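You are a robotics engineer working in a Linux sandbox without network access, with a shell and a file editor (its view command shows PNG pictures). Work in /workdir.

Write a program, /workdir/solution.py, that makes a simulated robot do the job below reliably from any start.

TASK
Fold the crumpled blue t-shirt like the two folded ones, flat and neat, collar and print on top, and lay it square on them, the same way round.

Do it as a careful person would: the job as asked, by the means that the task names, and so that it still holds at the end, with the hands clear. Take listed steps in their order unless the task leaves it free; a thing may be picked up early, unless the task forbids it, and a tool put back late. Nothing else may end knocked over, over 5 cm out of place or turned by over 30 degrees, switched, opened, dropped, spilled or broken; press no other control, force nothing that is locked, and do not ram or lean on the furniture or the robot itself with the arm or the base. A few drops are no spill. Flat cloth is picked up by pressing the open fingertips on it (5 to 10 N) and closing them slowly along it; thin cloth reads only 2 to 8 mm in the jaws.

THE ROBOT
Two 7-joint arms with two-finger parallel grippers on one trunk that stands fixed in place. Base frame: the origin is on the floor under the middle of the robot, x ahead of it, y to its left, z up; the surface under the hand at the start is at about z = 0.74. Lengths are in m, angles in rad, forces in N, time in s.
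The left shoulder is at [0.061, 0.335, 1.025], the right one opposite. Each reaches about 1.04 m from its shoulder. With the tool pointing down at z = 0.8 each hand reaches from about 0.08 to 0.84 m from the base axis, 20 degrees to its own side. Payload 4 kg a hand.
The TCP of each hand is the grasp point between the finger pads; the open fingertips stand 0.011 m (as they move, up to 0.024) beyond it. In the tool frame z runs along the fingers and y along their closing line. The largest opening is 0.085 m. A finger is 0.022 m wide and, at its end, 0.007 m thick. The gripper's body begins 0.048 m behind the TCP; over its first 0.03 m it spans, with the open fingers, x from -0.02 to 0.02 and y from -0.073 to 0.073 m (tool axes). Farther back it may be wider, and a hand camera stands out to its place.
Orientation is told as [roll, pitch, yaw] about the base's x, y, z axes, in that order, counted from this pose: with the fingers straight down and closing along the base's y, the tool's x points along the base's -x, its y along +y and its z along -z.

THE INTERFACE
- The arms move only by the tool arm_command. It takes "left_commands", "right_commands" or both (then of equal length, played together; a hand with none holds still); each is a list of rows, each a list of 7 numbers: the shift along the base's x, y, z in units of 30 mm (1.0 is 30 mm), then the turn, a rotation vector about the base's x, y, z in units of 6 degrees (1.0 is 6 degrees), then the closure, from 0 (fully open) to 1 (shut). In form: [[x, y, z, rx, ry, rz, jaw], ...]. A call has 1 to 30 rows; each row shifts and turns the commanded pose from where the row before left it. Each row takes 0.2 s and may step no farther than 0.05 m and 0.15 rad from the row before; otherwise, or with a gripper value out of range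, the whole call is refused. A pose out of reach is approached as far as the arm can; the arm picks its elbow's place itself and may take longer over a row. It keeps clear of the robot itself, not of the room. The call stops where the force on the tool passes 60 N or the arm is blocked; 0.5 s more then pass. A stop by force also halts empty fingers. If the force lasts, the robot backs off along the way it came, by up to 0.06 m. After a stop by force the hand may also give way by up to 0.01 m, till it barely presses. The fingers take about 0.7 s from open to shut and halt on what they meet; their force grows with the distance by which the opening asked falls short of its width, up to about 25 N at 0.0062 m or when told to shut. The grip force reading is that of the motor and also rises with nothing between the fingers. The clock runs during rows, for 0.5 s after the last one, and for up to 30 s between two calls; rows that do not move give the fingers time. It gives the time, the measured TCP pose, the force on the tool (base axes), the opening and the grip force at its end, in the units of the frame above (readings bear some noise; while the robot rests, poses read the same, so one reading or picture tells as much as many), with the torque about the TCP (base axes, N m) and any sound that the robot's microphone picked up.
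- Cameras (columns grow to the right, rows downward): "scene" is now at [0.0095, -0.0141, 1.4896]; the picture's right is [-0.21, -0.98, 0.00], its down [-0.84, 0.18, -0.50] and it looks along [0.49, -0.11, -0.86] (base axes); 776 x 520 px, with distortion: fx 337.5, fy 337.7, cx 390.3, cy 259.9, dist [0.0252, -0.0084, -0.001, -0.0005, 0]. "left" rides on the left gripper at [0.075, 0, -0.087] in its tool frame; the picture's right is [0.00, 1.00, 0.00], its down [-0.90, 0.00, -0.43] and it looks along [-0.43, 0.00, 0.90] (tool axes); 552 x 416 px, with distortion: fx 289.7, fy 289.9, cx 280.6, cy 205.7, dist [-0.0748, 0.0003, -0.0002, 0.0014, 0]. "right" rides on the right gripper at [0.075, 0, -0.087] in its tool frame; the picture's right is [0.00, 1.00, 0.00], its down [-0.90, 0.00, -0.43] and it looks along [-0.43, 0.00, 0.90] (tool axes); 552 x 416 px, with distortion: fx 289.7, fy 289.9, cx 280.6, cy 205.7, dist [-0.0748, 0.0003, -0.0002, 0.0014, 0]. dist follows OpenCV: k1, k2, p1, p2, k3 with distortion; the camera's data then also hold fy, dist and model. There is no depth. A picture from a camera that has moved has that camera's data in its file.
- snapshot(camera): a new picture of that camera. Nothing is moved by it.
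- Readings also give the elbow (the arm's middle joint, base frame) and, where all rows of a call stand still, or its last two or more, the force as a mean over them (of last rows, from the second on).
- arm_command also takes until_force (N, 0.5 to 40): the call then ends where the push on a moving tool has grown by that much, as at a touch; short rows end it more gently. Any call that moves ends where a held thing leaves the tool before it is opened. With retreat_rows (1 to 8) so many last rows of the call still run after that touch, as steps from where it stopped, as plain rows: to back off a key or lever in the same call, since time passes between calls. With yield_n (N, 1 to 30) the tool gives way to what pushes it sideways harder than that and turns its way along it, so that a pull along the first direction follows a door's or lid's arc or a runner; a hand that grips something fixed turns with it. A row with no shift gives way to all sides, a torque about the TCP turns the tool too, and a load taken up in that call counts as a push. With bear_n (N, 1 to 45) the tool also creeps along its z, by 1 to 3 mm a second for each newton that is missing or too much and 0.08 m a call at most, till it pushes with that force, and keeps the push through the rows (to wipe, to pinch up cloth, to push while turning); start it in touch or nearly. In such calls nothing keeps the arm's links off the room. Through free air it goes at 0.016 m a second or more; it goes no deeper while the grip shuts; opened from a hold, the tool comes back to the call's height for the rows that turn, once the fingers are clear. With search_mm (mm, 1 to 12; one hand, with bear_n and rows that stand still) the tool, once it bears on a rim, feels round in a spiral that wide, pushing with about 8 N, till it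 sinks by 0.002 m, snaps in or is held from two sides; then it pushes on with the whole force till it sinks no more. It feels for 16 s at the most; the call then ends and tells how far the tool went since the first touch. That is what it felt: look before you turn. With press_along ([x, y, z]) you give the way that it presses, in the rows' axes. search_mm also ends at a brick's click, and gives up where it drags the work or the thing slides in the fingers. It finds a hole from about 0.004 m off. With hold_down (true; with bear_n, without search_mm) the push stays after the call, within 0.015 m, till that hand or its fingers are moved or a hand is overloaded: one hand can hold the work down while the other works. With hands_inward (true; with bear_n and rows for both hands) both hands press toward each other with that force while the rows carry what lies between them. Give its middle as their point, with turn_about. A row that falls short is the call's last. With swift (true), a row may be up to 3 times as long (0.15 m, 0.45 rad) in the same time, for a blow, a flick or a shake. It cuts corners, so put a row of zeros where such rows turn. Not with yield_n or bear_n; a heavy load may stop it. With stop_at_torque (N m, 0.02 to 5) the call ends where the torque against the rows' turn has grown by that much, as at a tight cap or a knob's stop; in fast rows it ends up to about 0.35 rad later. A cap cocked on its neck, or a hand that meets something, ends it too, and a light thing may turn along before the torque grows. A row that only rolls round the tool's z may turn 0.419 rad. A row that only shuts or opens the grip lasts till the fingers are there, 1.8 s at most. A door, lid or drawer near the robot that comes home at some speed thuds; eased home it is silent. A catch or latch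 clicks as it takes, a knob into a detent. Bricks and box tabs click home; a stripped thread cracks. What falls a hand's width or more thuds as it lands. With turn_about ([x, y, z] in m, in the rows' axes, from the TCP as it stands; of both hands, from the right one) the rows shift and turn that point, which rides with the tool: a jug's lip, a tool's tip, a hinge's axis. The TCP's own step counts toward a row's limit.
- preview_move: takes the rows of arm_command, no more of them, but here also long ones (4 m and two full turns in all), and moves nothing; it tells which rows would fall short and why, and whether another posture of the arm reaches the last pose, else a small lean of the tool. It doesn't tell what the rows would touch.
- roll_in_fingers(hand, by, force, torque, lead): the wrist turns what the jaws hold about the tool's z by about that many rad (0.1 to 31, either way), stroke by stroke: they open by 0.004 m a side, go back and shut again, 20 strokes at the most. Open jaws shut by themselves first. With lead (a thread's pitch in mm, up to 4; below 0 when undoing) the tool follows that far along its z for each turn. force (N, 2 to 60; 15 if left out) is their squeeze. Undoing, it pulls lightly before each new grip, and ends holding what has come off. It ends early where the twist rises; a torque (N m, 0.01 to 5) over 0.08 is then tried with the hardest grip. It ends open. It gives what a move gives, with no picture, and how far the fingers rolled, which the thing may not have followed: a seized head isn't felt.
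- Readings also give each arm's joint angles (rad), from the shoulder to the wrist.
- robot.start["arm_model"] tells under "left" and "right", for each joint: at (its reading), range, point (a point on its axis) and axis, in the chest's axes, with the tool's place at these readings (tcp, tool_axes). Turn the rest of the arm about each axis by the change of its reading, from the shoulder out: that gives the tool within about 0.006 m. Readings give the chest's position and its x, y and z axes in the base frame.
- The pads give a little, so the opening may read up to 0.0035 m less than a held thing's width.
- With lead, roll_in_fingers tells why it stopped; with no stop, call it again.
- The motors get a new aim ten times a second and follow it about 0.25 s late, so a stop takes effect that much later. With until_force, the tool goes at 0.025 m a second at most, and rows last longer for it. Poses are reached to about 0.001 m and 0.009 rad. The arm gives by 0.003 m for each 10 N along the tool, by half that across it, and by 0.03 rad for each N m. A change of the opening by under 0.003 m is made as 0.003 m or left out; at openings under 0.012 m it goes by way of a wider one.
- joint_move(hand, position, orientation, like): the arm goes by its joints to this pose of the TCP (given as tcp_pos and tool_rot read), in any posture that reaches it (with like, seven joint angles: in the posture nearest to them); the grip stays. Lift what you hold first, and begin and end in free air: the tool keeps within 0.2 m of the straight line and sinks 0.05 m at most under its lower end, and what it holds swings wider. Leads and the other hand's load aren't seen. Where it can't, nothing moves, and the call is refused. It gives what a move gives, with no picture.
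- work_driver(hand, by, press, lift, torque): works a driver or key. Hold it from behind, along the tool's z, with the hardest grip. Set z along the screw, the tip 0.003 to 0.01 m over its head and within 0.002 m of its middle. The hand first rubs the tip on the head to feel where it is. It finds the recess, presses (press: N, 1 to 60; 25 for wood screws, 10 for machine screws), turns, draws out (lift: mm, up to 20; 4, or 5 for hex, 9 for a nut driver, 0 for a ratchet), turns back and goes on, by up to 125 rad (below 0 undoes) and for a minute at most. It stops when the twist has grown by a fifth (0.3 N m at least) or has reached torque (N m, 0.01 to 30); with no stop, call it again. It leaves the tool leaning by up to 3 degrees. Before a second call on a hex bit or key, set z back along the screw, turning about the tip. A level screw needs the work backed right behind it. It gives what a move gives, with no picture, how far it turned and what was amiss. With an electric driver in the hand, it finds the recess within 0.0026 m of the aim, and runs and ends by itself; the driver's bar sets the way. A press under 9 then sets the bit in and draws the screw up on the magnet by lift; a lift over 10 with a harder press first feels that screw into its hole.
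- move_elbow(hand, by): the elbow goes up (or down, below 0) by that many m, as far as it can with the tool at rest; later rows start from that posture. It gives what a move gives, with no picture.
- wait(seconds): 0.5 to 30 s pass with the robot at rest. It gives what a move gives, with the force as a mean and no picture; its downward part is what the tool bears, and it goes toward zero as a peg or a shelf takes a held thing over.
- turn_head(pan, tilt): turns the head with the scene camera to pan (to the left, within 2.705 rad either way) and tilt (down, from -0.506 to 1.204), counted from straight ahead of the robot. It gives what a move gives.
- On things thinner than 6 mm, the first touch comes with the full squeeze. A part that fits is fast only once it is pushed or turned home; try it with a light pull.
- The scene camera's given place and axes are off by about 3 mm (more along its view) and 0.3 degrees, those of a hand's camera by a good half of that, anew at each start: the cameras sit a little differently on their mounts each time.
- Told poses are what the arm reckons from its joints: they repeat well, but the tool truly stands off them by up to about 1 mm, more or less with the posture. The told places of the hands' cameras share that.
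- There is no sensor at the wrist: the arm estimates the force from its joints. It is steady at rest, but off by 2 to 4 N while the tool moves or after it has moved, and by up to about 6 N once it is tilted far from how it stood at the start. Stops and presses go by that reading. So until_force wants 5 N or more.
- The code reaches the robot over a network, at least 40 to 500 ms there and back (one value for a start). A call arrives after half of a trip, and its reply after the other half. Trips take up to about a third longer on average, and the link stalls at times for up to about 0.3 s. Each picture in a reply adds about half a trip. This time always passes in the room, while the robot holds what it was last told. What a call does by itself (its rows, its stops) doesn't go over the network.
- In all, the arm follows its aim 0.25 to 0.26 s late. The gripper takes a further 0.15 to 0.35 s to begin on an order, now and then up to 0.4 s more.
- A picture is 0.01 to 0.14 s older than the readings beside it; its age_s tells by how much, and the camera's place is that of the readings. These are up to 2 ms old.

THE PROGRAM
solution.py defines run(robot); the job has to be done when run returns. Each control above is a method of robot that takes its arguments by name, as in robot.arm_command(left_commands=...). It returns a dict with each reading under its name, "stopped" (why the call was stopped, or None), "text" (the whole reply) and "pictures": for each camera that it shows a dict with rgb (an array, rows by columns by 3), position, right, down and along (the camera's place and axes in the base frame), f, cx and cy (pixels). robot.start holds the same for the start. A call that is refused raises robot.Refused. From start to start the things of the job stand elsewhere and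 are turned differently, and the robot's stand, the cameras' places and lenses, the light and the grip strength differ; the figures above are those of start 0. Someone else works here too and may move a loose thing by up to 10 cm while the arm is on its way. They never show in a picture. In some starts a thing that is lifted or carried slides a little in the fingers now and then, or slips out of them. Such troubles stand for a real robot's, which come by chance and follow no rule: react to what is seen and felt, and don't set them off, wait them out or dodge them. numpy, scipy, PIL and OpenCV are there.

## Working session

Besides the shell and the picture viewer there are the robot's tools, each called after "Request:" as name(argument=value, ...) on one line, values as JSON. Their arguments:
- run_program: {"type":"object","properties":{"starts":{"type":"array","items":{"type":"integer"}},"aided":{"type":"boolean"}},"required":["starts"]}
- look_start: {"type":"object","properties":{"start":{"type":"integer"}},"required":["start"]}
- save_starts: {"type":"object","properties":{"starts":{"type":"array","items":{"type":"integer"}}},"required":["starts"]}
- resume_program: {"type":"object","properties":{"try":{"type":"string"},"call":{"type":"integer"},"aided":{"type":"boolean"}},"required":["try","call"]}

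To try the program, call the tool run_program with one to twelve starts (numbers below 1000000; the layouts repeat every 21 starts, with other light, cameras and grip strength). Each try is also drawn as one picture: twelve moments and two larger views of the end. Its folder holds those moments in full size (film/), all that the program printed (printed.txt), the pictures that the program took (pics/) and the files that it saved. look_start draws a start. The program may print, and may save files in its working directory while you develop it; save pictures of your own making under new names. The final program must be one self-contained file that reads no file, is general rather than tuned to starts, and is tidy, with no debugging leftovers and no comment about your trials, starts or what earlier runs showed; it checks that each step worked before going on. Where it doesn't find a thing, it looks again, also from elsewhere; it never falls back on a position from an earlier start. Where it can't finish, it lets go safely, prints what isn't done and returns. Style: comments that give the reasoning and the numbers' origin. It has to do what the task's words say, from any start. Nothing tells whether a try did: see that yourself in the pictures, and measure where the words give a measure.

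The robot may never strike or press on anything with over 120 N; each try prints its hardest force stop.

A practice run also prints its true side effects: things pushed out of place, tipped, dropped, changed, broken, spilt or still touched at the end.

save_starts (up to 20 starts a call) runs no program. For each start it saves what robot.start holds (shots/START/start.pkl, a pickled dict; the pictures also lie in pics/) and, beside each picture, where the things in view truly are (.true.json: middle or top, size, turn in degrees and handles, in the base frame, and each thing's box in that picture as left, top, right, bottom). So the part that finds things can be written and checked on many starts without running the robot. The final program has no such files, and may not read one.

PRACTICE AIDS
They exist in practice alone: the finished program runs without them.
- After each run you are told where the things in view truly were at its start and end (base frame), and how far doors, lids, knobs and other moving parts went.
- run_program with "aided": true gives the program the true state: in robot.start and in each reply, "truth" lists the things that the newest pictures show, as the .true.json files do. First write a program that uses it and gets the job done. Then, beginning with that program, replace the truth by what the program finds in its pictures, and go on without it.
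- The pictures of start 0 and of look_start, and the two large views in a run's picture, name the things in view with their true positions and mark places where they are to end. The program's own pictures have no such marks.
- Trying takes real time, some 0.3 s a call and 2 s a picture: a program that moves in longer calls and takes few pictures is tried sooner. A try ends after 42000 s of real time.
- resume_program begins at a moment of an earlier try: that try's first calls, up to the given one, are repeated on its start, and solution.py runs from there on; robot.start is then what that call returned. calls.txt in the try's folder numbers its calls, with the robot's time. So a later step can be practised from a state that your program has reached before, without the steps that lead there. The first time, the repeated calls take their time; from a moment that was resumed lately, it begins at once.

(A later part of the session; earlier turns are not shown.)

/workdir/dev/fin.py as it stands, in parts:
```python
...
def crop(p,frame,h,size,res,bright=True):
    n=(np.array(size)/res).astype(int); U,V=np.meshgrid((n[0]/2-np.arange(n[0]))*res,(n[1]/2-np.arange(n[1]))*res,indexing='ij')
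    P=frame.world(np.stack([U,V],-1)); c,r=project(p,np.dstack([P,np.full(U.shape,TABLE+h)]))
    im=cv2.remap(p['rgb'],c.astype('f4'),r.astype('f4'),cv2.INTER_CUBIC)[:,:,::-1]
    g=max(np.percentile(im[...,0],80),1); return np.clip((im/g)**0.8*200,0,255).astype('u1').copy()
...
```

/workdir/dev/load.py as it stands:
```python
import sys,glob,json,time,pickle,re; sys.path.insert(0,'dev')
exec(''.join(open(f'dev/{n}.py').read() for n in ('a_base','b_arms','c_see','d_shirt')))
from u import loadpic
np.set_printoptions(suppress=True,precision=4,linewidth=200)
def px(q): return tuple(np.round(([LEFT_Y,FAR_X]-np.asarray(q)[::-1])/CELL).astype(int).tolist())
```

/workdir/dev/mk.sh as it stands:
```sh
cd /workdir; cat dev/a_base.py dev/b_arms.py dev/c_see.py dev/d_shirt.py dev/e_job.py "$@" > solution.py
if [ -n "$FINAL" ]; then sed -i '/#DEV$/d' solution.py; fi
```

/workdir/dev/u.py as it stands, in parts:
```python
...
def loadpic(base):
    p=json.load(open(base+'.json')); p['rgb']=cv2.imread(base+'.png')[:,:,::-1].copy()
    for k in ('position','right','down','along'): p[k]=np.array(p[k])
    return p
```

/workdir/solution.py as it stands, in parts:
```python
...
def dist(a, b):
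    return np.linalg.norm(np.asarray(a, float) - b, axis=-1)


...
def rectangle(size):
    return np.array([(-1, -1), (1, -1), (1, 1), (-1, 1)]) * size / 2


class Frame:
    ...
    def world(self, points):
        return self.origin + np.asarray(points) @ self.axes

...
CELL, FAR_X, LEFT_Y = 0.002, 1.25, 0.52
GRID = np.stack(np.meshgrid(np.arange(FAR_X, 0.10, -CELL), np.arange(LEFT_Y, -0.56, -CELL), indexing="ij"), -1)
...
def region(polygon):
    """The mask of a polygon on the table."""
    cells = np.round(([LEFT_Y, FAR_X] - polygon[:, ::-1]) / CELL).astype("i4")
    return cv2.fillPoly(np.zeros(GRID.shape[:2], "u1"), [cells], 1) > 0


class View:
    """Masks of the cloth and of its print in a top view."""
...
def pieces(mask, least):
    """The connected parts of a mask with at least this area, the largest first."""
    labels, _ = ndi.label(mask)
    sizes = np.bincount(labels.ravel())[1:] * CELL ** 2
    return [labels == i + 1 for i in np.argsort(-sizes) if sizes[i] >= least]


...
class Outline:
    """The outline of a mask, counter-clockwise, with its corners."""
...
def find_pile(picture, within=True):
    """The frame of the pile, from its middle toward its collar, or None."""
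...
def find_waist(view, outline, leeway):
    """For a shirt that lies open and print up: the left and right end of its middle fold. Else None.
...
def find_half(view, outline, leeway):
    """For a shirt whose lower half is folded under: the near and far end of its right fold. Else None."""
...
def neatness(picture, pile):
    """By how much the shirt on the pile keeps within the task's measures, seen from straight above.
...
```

View /workdir/dev/m.jpg

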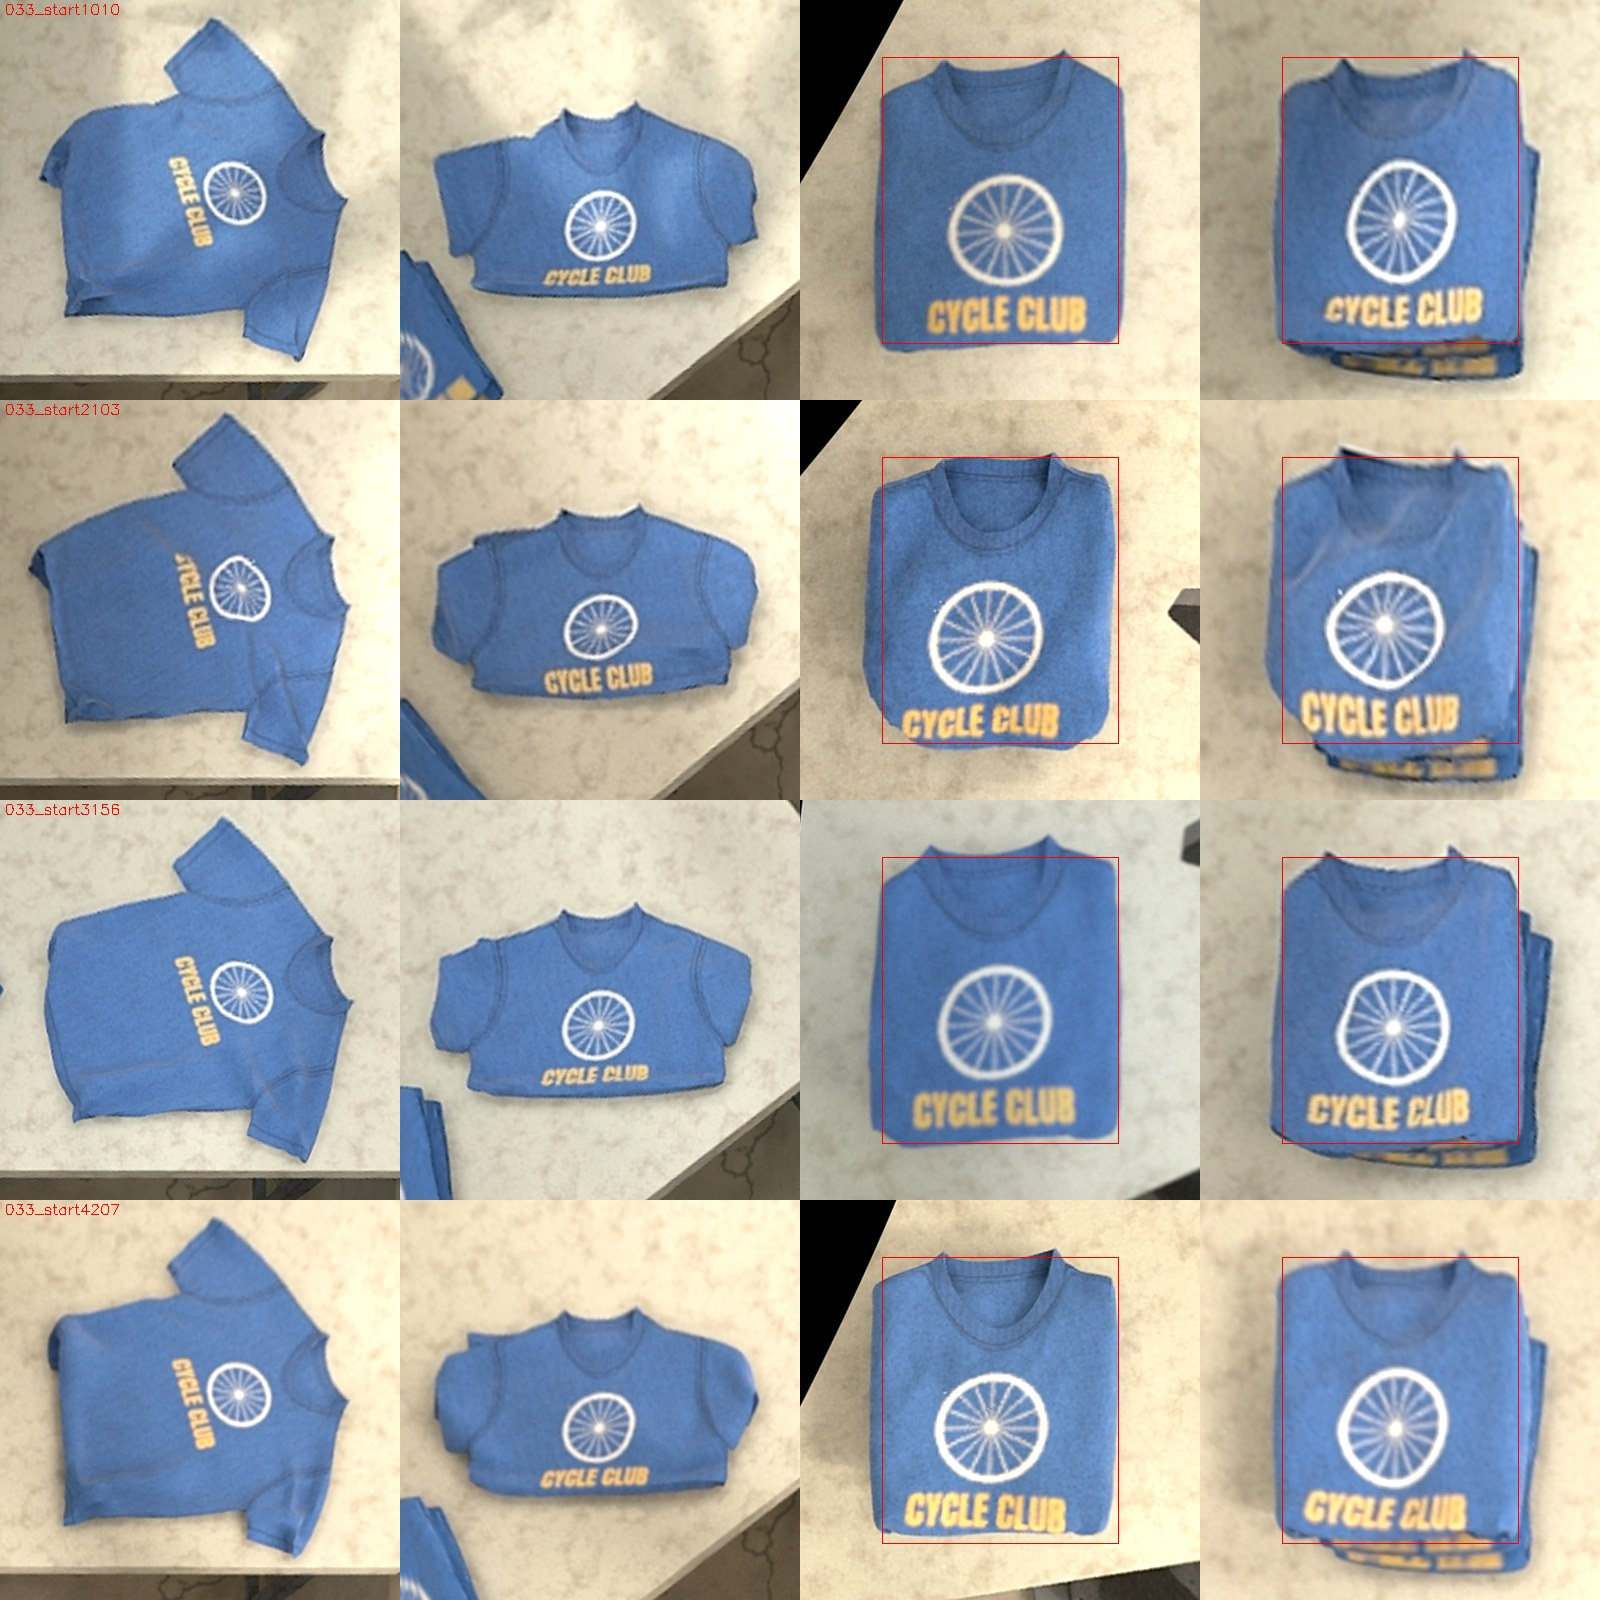

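Request:
run_program(starts=[5258,6309,7362,8413,9466,10518,11570,12601])

```text
start 5258: the program ran to its end; ended at 164 s after 61 calls; force stops 0; side effects: none; picture: runs/034_start5258/film.png
truly, at the start (base frame, m): blue t-shirt middle [0.517, -0.111, 0.765], its own corners (two of the hem, then the upper outer ends) [[0.453, -0.089, 0.742], [0.507, -0.134, 0.767], [0.523, -0.028, 0.741], [0.47, -0.176, 0.741]], the middle of its top edge [0.608, -0.068, 0.741], 21% lying open; folded blue t-shirt middle [0.634, 0.236, 0.771], turned -109.0 degrees; folded blue t-shirt middle [0.628, 0.231, 0.75], turned -112.0 degrees
truly, at the end (base frame, m): blue t-shirt middle [0.627, 0.238, 0.793], its own corners (two of the hem, then the upper outer ends) [[0.716, 0.221, 0.786], [0.703, 0.173, 0.783], [0.649, 0.259, 0.793], [0.641, 0.21, 0.782]], the middle of its top edge [0.735, 0.188, 0.783], 30% lying open; folded blue t-shirt middle [0.634, 0.236, 0.771], turned -109.0 degrees; folded blue t-shirt middle [0.628, 0.231, 0.75], turned -112.0 degrees
The shirt is on the pile, with 13 mm to spare.

start 6309: the program ran to its end; ended at 163 s after 61 calls; force stops 0; side effects: none; picture: runs/034_start6309/film.png
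truly, at the start (base frame, m): blue t-shirt middle [0.516, -0.107, 0.765], its own corners (two of the hem, then the upper outer ends) [[0.454, -0.081, 0.742], [0.505, -0.129, 0.767], [0.527, -0.024, 0.741], [0.466, -0.169, 0.741]], the middle of its top edge [0.61, -0.068, 0.741], 21% lying open; folded blue t-shirt middle [0.442, 0.222, 0.771], turned -75.0 degrees; folded blue t-shirt middle [0.444, 0.22, 0.75], turned -78.0 degrees
truly, at the end (base frame, m): blue t-shirt middle [0.43, 0.226, 0.794], its own corners (two of the hem, then the upper outer ends) [[0.484, 0.228, 0.783], [0.521, 0.198, 0.788], [0.461, 0.259, 0.793], [0.452, 0.21, 0.783]], the middle of its top edge [0.559, 0.251, 0.785], 31% lying open; folded blue t-shirt middle [0.442, 0.222, 0.771], turned -75.0 degrees; folded blue t-shirt middle [0.444, 0.22, 0.75], turned -78.0 degrees
The shirt is on the pile, with 9 mm to spare.

start 7362: the program ran to its end; ended at 176 s after 64 calls; force stops 0; side effects: none; picture: runs/034_start7362/film.png
truly, at the start (base frame, m): blue t-shirt middle [0.504, -0.079, 0.765], its own corners (two of the hem, then the upper outer ends) [[0.439, -0.094, 0.742], [0.508, -0.104, 0.767], [0.466, -0.005, 0.741], [0.499, -0.159, 0.741]], the middle of its top edge [0.559, 0.006, 0.741], 21% lying open; folded blue t-shirt middle [0.491, 0.255, 0.771], turned -87.0 degrees; folded blue t-shirt middle [0.492, 0.248, 0.75], turned -89.0 degrees
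truly, at the end (base frame, m): blue t-shirt middle [0.485, 0.257, 0.792], its own corners (two of the hem, then the upper outer ends) [[0.574, 0.301, 0.783], [0.567, 0.226, 0.789], [0.521, 0.293, 0.789], [0.499, 0.235, 0.782]], the middle of its top edge [0.606, 0.262, 0.782], 31% lying open; folded blue t-shirt middle [0.491, 0.255, 0.771], turned -87.0 degrees; folded blue t-shirt middle [0.492, 0.248, 0.75], turned -89.0 degrees
Setback: the cloth is not in the fingers
The shirt is on the pile, with 13 mm to spare.

start 8413: the program ran to its end; ended at 206 s after 67 calls; force stops 0; side effects: none; picture: runs/034_start8413/film.png
truly, at the start (base frame, m): blue t-shirt middle [0.476, -0.107, 0.765], its own corners (two of the hem, then the upper outer ends) [[0.408, -0.104, 0.742], [0.473, -0.132, 0.767], [0.459, -0.025, 0.741], [0.449, -0.183, 0.741]], the middle of its top edge [0.551, -0.039, 0.741], 20% lying open; folded blue t-shirt middle [0.569, 0.189, 0.771], turned -69.0 degrees; folded blue t-shirt middle [0.571, 0.183, 0.75], turned -72.0 degrees
truly, at the end (base frame, m): blue t-shirt middle [0.558, 0.185, 0.792], its own corners (two of the hem, then the upper outer ends) [[0.637, 0.225, 0.783], [0.666, 0.136, 0.789], [0.571, 0.215, 0.791], [0.591, 0.174, 0.783]], the middle of its top edge [0.677, 0.221, 0.784], 30% lying open; folded blue t-shirt middle [0.569, 0.189, 0.771], turned -69.0 degrees; folded blue t-shirt middle [0.571, 0.183, 0.75], turned -72.0 degrees
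The shirt is on the pile, with 10 mm to spare.

start 9466: the program ran to its end; ended at 271 s after 103 calls; force stops 0; side effects: none; picture: runs/034_start9466/film.png
truly, at the start (base frame, m): blue t-shirt middle [0.611, -0.133, 0.765], its own corners (two of the hem, then the upper outer ends) [[0.546, -0.152, 0.742], [0.616, -0.157, 0.767], [0.568, -0.061, 0.741], [0.61, -0.213, 0.741]], the middle of its top edge [0.66, -0.044, 0.741], 20% lying open; folded blue t-shirt middle [0.688, 0.196, 0.771], turned -114.0 degrees; folded blue t-shirt middle [0.681, 0.195, 0.75], turned -117.0 degrees
truly, at the end (base frame, m): blue t-shirt middle [0.677, 0.208, 0.794], its own corners (two of the hem, then the upper outer ends) [[0.696, 0.169, 0.787], [0.722, 0.115, 0.787], [0.72, 0.222, 0.789], [0.694, 0.174, 0.782]], the middle of its top edge [0.798, 0.148, 0.781], 33% lying open; folded blue t-shirt middle [0.688, 0.196, 0.771], turned -114.0 degrees; folded blue t-shirt middle [0.681, 0.195, 0.75], turned -117.0 degrees
The shirt is on the pile, with 5 mm to spare.

start 10518: the simulator could not run this start; take another

start 11570: the simulator could not run this start; take another

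start 12601: the program ran to its end; ended at 162 s after 63 calls; force stops 0; side effects: none; picture: runs/034_start12601/film.png
truly, at the start (base frame, m): blue t-shirt middle [0.452, -0.089, 0.765], its own corners (two of the hem, then the upper outer ends) [[0.386, -0.1, 0.742], [0.454, -0.114, 0.767], [0.418, -0.012, 0.741], [0.442, -0.168, 0.741]], the middle of its top edge [0.512, -0.007, 0.741], 21% lying open; folded blue t-shirt middle [0.529, 0.222, 0.771], turned -100.0 degrees; folded blue t-shirt middle [0.525, 0.21, 0.75], turned -103.0 degrees
truly, at the end (base frame, m): blue t-shirt middle [0.514, 0.224, 0.792], its own corners (two of the hem, then the upper outer ends) [[0.571, 0.22, 0.783], [0.578, 0.142, 0.789], [0.568, 0.237, 0.788], [0.501, 0.207, 0.783]], the middle of its top edge [0.645, 0.205, 0.788], 32% lying open; folded blue t-shirt middle [0.529, 0.222, 0.771], turned -100.0 degrees; folded blue t-shirt middle [0.525, 0.21, 0.75], turned -103.0 degrees
The shirt is on the pile, with 6 mm to spare.
```

```bash
cd /workdir; cmp solution.py dev/final_033.py && echo same; ls runs/034_*; cat dev/fin.py; for s in 10518 11570; do echo == $s; cat runs/034_start$s/printed.txt runs/034_start$s/calls.txt 2>&1 | tail -5; done
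```

```text
same
runs/034_start10518:
pics
printed.txt
solution.py

runs/034_start11570:
pics
printed.txt
solution.py

runs/034_start12601:
calls.txt
film
film.png
pics
printed.txt
solution.py

runs/034_start5258:
calls.txt
film
film.png
pics
printed.txt
solution.py

runs/034_start6309:
calls.txt
film
film.png
pics
printed.txt
solution.py

runs/034_start7362:
calls.txt
film
film.png
pics
printed.txt
solution.py

runs/034_start8413:
calls.txt
film
film.png
pics
printed.txt
solution.py

runs/034_start9466:
calls.txt
film
film.png
pics
printed.txt
solution.py
"""For each run folder: open shirt, strip, and the end on the pile (hand camera, scene camera), with the truth in the pile's frame."""
exec(open('dev/load.py').read())
import ast,io,contextlib
def crop(p,frame,h,size,res,bright=True):
    n=(np.array(size)/res).astype(int); U,V=np.meshgrid((n[0]/2-np.arange(n[0]))*res,(n[1]/2-np.arange(n[1]))*res,indexing='ij')
    P=frame.world(np.stack([U,V],-1)); c,r=project(p,np.dstack([P,np.full(U.shape,TABLE+h)]))
    im=cv2.remap(p['rgb'],c.astype('f4'),r.astype('f4'),cv2.INTER_CUBIC)[:,:,::-1]
    g=max(np.percentile(im[...,0],80),1); return np.clip((im/g)**0.8*200,0,255).astype('u1').copy()
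rows=[]
for d in sorted(sum([glob.glob(f'runs/{a}*') for a in sys.argv[1:]],[])):
    txt=open(d+'/printed.txt').read(); pics=sorted(glob.glob(d+'/pics/*scene.png'))
    pile=find_pile(loadpic(pics[1][:-4]),GRID[...,1]>0.05)
    T=re.findall(r"T pile (\[.*?\]) (\S+)",txt); ims=[]
    if T:
        c,yaw=max([(ast.literal_eval(a),float(b)) for a,b in T[-2:]],key=lambda t:t[0][2]); true=Frame(c[:2],np.radians(yaw+90))
        m=re.findall(r"T (\[\[.*?\]\]) (\[.*?\]) (\S+) (\S+) box (.*)",txt)[-1]
        box=true.local(np.array(ast.literal_eval(m[4]))[:,:2]); own=np.array(ast.literal_eval(m[0]))
        print(d[5:],'seen pile',true.local(pile.origin).round(3),'top',m[3],'neck',true.local(np.array(ast.literal_eval(m[1]))[:2]).round(3),'box',box.round(3).tolist(),'own',np.c_[true.local(own[:,:2]),own[:,2]-0.782].round(3).tolist())
        pile=true
    flat=strip=None
    for f in pics[2:]:
        p=loadpic(f[:-4]); v=View(p,0.005); ps=pieces(v.cloth&(GRID[...,1]<0.1)&(GRID[...,1]>-0.53),0.03)
        if not ps: continue
        o=Outline(ps[0]); ext=np.ptp(o.points,axis=0)
        if o.area>0.112: flat=(p,o)
        with contextlib.redirect_stdout(io.StringIO()): h=find_half(v,Outline(pieces(v.cloth&~region(pile.world(rectangle(np.array([0.27,0.25]))))&(GRID[...,1]>-0.53),0.001)[0]),60)
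        if h: strip=(p,h)
    ims.append(crop(flat[0],Frame(flat[1].centre,0),0.005,(0.56,0.56),0.0014) if flat else np.zeros((400,400,3),'u1'))
    ims.append(crop(strip[0],Frame(Frame(strip[1][0],heading(strip[1][1]-strip[1][0])).world((0.1,0.1)),heading(strip[1][1]-strip[1][0])),0.005,(0.5,0.5),0.00125) if strip else np.zeros((400,400,3),'u1'))
    hand=sorted(glob.glob(d+'/pics/*left.png'))[-1]
    for f in (hand,pics[-1]):
        im=crop(loadpic(f[:-4]),pile,0.06,(0.32,0.32),0.0008)
        cv2.rectangle(im,(200-118,200-143),(200+118,200+143),(0,0,255),1); ims.append(im)
    row=np.hstack([cv2.resize(i,(i.shape[1]*400//i.shape[0],400)) for i in ims]); cv2.putText(row,d[5:],(4,14),0,0.5,(0,0,255)); rows.append(row)
W=max(r.shape[1] for r in rows); cv2.imwrite('dev/m.jpg',np.vstack([np.pad(r,((0,0),(0,W-r.shape[1]),(0,0))) for r in rows]),[1,88])
== 10518
cat: runs/034_start10518/calls.txt: No such file or directory
== 11570
cat: runs/034_start11570/calls.txt: No such file or directory
```

```bash
cd /workdir; ls -la runs/034_start10518/pics runs/034_start11570/pics | cut -c24-100; wc runs/034_start1{0518,1570}/printed.txt; python3 dev/fin.py 034_start5258 034_start6309 034_start7362; cp dev/m.jpg dev/m1.jpg; python3 dev/fin.py 034_start8413 034_start9466 034_start12601; cp dev/m.jpg dev/m2.jpg
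```

```text
s:

t   4096 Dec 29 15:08 .
t   4096 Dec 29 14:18 ..
t    274 Jan  1  1970 000_left.json
t 335874 Jan  1  1970 000_left.png
t    276 Jan  1  1970 000_right.json
t 282563 Jan  1  1970 000_right.png
t    276 Jan  1  1970 000_scene.json
t 638734 Jan  1  1970 000_scene.png
t    279 Jan  1  1970 006_scene.json
t 626569 Jan  1  1970 006_scene.png
t    279 Jan  1  1970 009_left.json
t 341229 Jan  1  1970 009_left.png
t    279 Jan  1  1970 014_scene.json
t 626774 Jan  1  1970 014_scene.png
t    278 Jan  1  1970 023_scene.json
t 628965 Jan  1  1970 023_scene.png
t    279 Jan  1  1970 031_scene.json
t 634849 Jan  1  1970 031_scene.png
t    279 Jan  1  1970 033_scene.json
t 627326 Jan  1  1970 033_scene.png
t    279 Jan  1  1970 041_scene.json
t 628973 Jan  1  1970 041_scene.png
t    279 Jan  1  1970 051_scene.json
t 628204 Jan  1  1970 051_scene.png
t    279 Jan  1  1970 057_scene.json
t 626343 Jan  1  1970 057_scene.png

s:

t   4096 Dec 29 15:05 .
t   4096 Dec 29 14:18 ..
t    272 Jan  1  1970 000_left.json
t 271117 Jan  1  1970 000_left.png
t    273 Jan  1  1970 000_right.json
t 271636 Jan  1  1970 000_right.png
t    277 Jan  1  1970 000_scene.json
t 647394 Jan  1  1970 000_scene.png
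t    277 Jan  1  1970 006_scene.json
t 649796 Jan  1  1970 006_scene.png
t    279 Jan  1  1970 009_left.json
t 270830 Jan  1  1970 009_left.png
t    277 Jan  1  1970 013_scene.json
t 649974 Jan  1  1970 013_scene.png
t    276 Jan  1  1970 019_scene.json
t 649082 Jan  1  1970 019_scene.png
t    276 Jan  1  1970 027_scene.json
t 645940 Jan  1  1970 027_scene.png
t    277 Jan  1  1970 029_scene.json
t 650892 Jan  1  1970 029_scene.png
t    277 Jan  1  1970 038_scene.json
t 652607 Jan  1  1970 038_scene.png
t    277 Jan  1  1970 048_scene.json
t 651882 Jan  1  1970 048_scene.png
0 0 0 runs/034_start10518/printed.txt
0 0 0 runs/034_start11570/printed.txt
0 0 0 total
```

View /workdir/dev/m1.jpg

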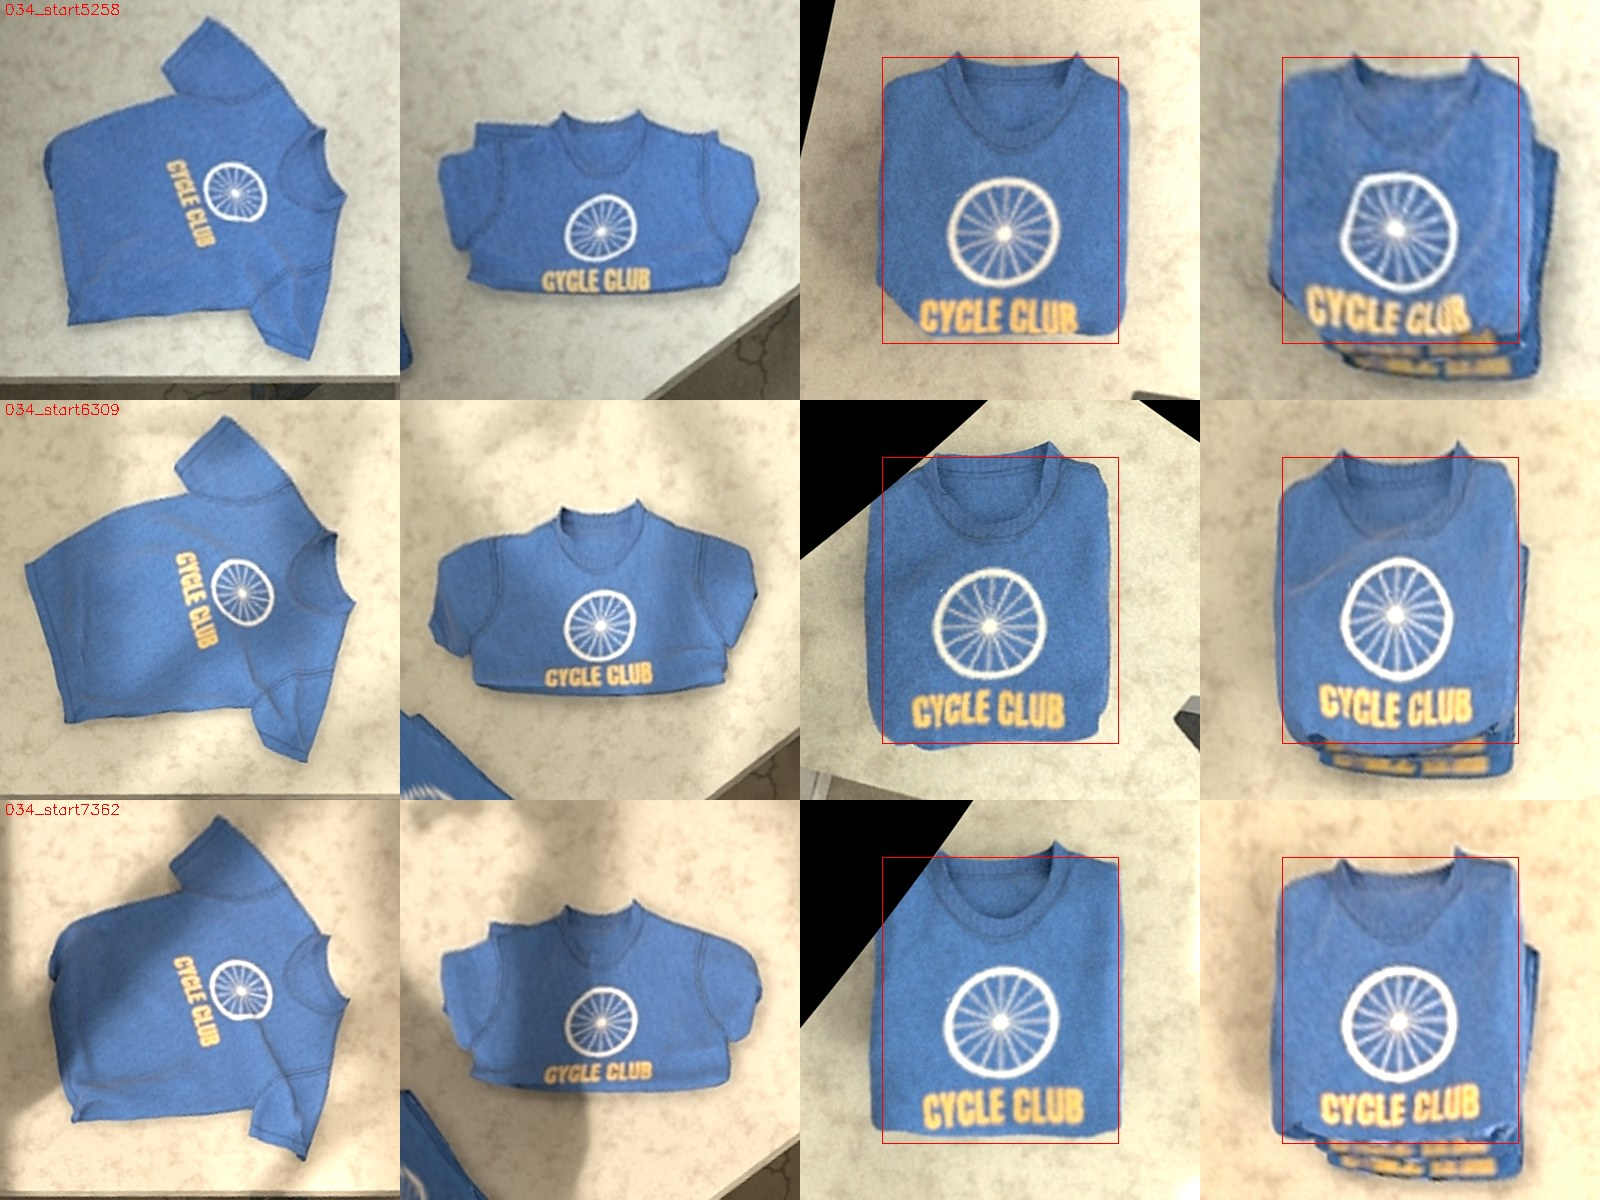

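View /workdir/dev/m2.jpg

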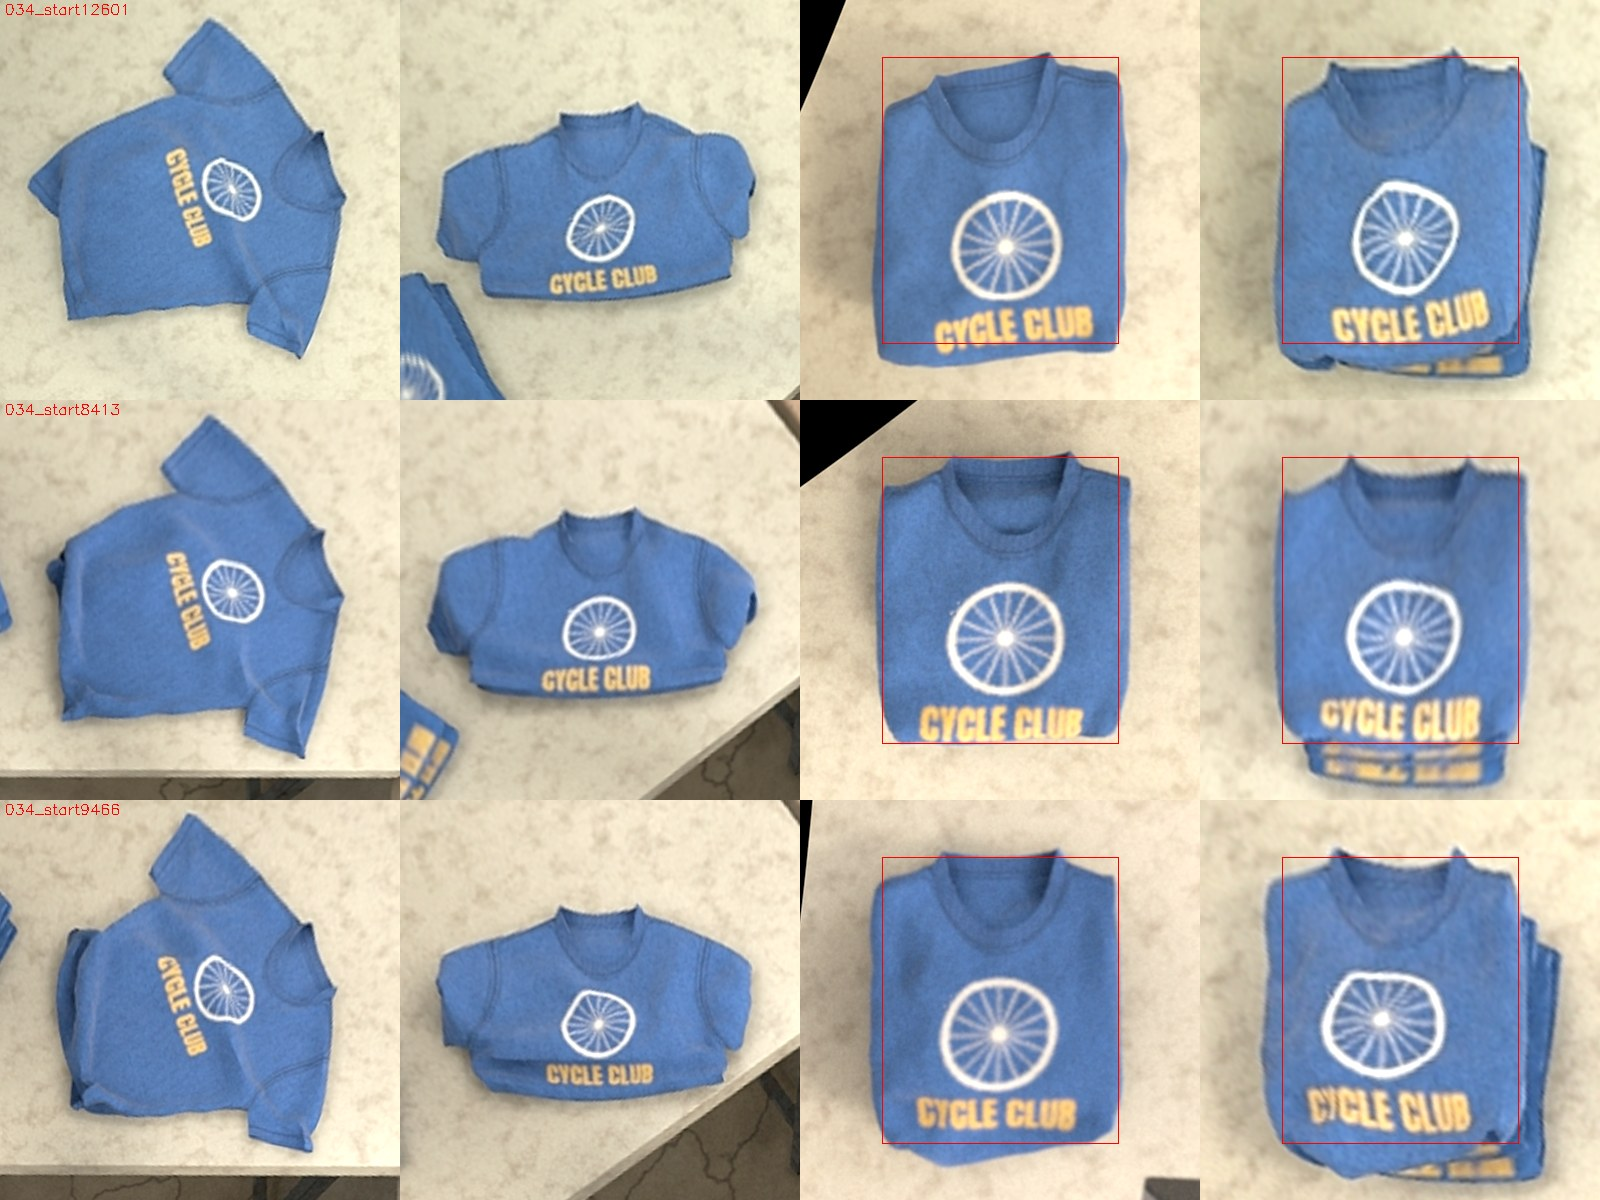

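```bash
cd /workdir; ls runs/034_start5258/pics | grep png | tr '\n' ' '; echo; ls -ld --time-style=full-iso runs/034_*/pics | cut -c30-; python3 - <<'E'
from PIL import Image, ImageDraw
import glob
m=Image.new('RGB',(4*450,4*300))
for r,s in enumerate((10518,11570)):
    fs=sorted(glob.glob(f'runs/034_start{s}/pics/*scene.png'))[2:]
    for i,f in enumerate(fs[:8]):
        im=Image.open(f).convert('RGB').crop((100,60,700,460)).resize((450,300)); ImageDraw.Draw(im).text((4,4),f'{s} {f[-13:-10]}',fill=(255,0,0))
        m.paste(im,((i%4)*450,(2*r+i//4)*300))
m.save('dev/m.jpg',quality=88)
E
free -m; df -h /workdir /tmp | cut -c1-80
```

```text
000_left.png 000_right.png 000_scene.png 006_scene.png 009_left.png 014_scene.png 020_scene.png 028_scene.png 030_scene.png 039_scene.png 050_scene.png 055_scene.png 073_scene.png 076_left.png 
 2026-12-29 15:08:55.550059701 +0000 runs/034_start10518/pics
 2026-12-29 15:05:52.903264745 +0000 runs/034_start11570/pics
 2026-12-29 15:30:11.656212275 +0000 runs/034_start12601/pics
 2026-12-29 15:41:22.749102161 +0000 runs/034_start5258/pics
 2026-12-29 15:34:41.560899433 +0000 runs/034_start6309/pics
 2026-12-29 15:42:37.742848390 +0000 runs/034_start7362/pics
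 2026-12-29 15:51:28.853011734 +0000 runs/034_start8413/pics
 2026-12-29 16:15:40.406658997 +0000 runs/034_start9466/pics
               total        used        free      shared  buff/cache   available
Mem:            3984         331        3546          13         327        3653
Swap:              0           0           0
Filesystem      Size  Used Avail Use% Mounted on
/dev/vda        252G  1.8G   80G   3% /
/dev/vda        252G  1.8G   80G   3% /
```

View /workdir/dev/m.jpg

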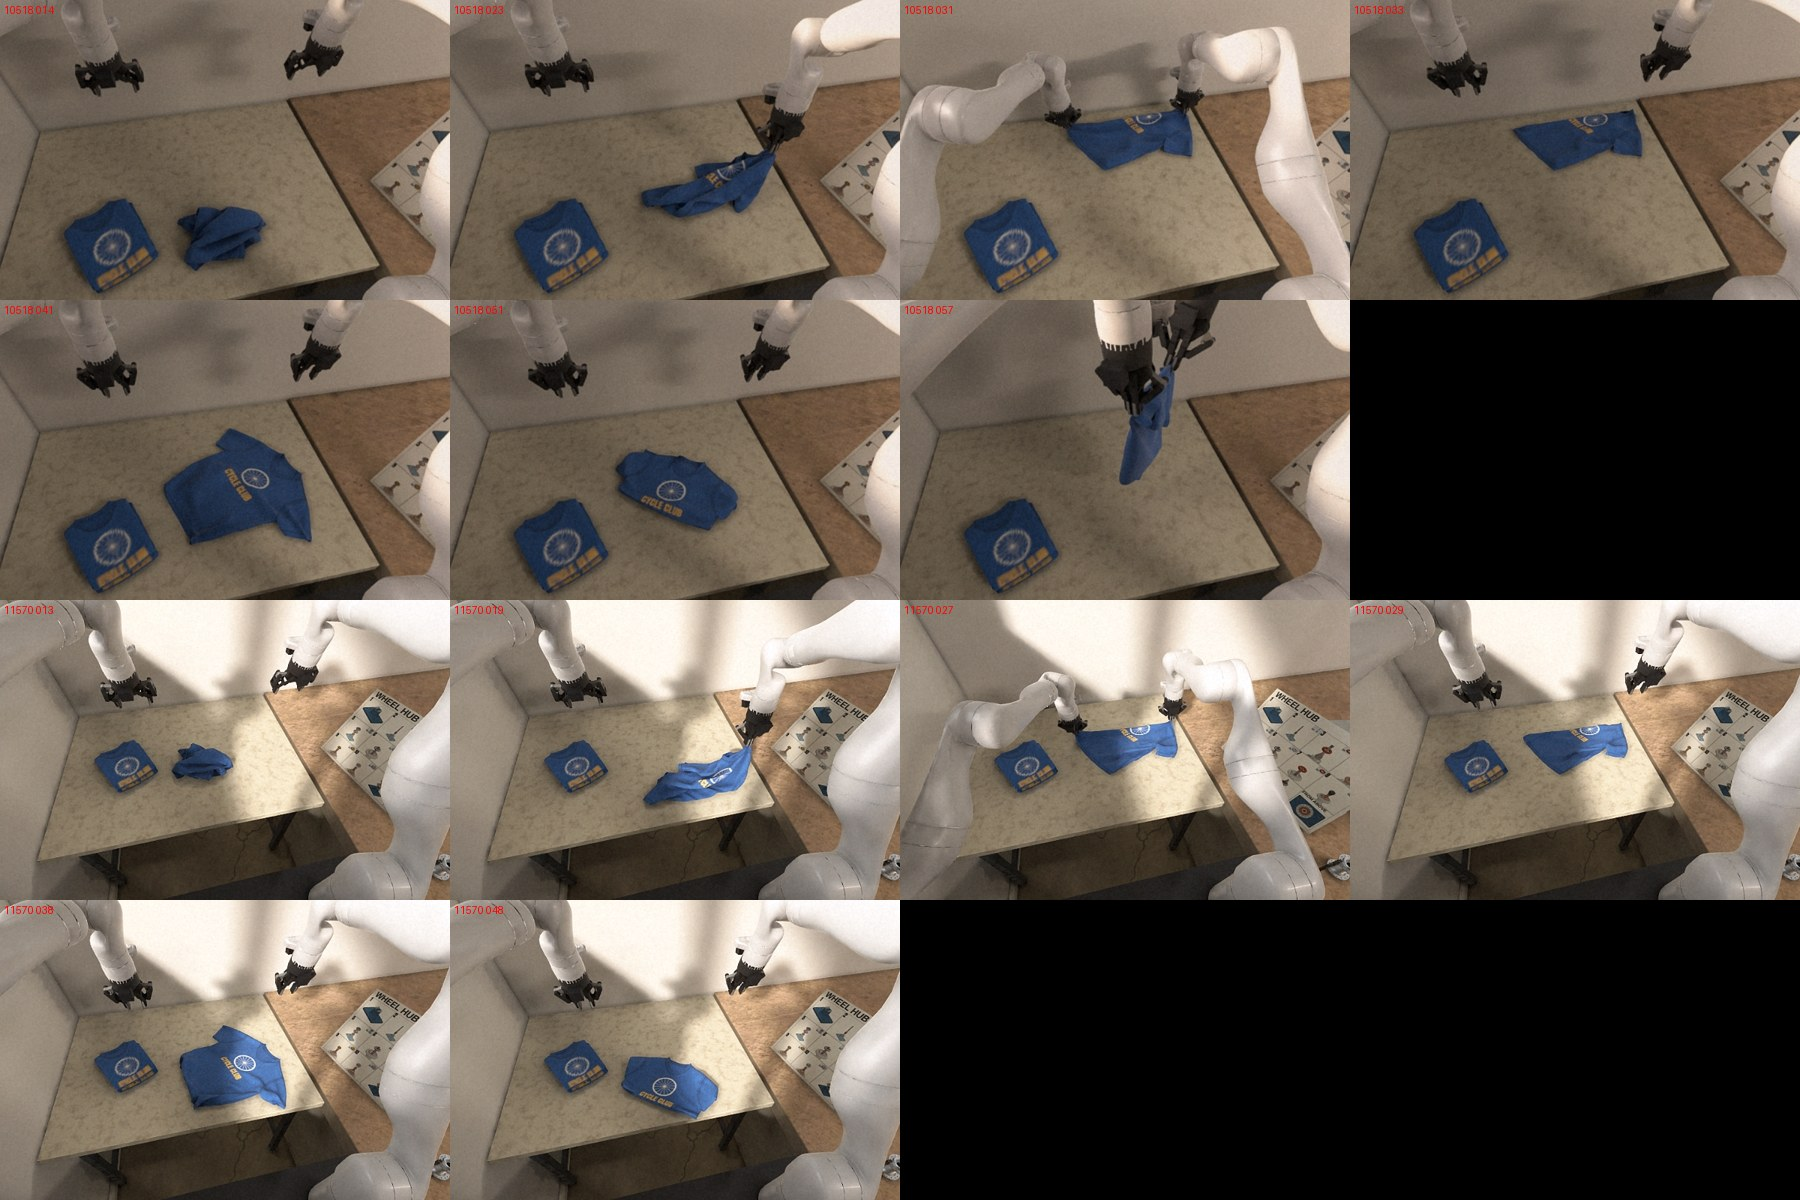

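```bash
cd /workdir; sh dev/mk.sh; cat dev/load.py; cat > dev/t42.py <<'E'
exec(open('dev/load.py').read())
np.set_printoptions(suppress=True,precision=3,linewidth=200)
tiles=[]
for d in sys.argv[1:]:
    d='runs/'+d; pics=sorted(glob.glob(d+'/pics/*scene.png'))
    pile=find_pile(loadpic(pics[1][:-4]),GRID[...,1]>0.05); print(d)
    for f in pics[2:]:
        p=loadpic(f[:-4]); v=View(p,0.005)
        ps=pieces(v.cloth&~region(pile.world(rectangle(np.array([0.29,0.26]))))&(GRID[...,1]>-0.53),0.02)
        if not ps: continue
        o=Outline(ps[0]); print(' ',f[-13:-10],round(o.area,3)); find_waist(v,o,9); find_half(v,o,9)
        i,j=int((FAR_X-o.centre[0])/CELL),int((LEFT_Y-o.centre[1])/CELL)
        im=np.pad(v.rgb,((150,150),(150,150),(0,0)))[i:i+300,j:j+300,::-1].copy(); cv2.putText(im,d[9:]+' '+f[-13:-10],(4,14),0,0.45,(0,0,255)); tiles.append(im)
    hand=sorted(glob.glob(d+'/pics/*left.png')); close=find_pile(loadpic(hand[1][:-4]),dist(GRID,pile.origin)<0.1); neatness(loadpic(hand[-1][:-4]),close)
while len(tiles)%6: tiles.append(tiles[0]*0)
cv2.imwrite('dev/m.jpg',np.vstack([np.hstack(tiles[k:k+6]) for k in range(0,len(tiles),6)]),[1,88])
E
python3 dev/t42.py 034_start9466 034_start12601 | cut -c1-260 | sed 's/waist \[\[.*\]\] /waist /'; cp dev/final_033.py solution.py
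```

```text
import sys,glob,json,time,pickle,re; sys.path.insert(0,'dev')
exec(''.join(open(f'dev/{n}.py').read() for n in ('a_base','b_arms','c_see','d_shirt')))
from u import loadpic
np.set_printoptions(suppress=True,precision=4,linewidth=200)
def px(q): return tuple(np.round(([LEFT_Y,FAR_X]-np.asarray(q)[::-1])/CELL).astype(int).tolist())
runs/034_start9466
  014 0.035
  023 0.074
  030 0.091
  032 0.086
half [ 0.818 -0.236] -175.4 seen [ 0.038  0.009  0.24  -0.019 -0.039  0.242  0.179  0.29 ] error 264.8 area 0.0859
  042 0.114
  044 0.107
  068 0.119
waist -104.9 seen [ 0.267  0.119  0.004  0.004  0.071  0.005 -0.102] error 8.4
  087 0.124
waist -70.4 seen [0.27  0.124 0.004 0.005 0.075 0.002 0.057] error 4.5
  096 0.122
waist -69.3 seen [0.274 0.122 0.003 0.004 0.073 0.    0.05 ] error 5.2
  105 0.075
half [ 0.469 -0.081] -33.8 seen [ 0.093  0.008  0.236 -0.007  0.001  0.094  0.149  0.155] error 3.8 area 0.0755
  108 0.063
packet u -0.134 0.115 v -0.095 0.105 wheel [0.003 0.003] margins [ 5 22  5  9 25 23 25 15 14 14]
runs/034_start12601
  014 0.032
  023 0.056
  030 0.091
half [ 0.827 -0.292] -179.5 seen [0.018 0.004 0.218 0.053 0.042 0.084 0.165 0.319] error 192.5 area 0.091
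  032 0.086
half [ 0.82  -0.276] -175.9 seen [0.019 0.01  0.213 0.013 0.048 0.173 0.164 0.31 ] error 207.3 area 0.0859
  040 0.125
waist -73.3 seen [0.267 0.125 0.003 0.002 0.077 0.003 0.025] error 2.5
  050 0.075
half [ 0.445 -0.023] -40.3 seen [ 0.09   0.007  0.233 -0.008 -0.009  0.09   0.153  0.161] error 3.0 area 0.0746
  056 0.09
packet u -0.13 0.118 v -0.102 0.1 wheel [-0.001 -0.006] margins [ 6 19 10 10 21 16 17 13 20 12]
```

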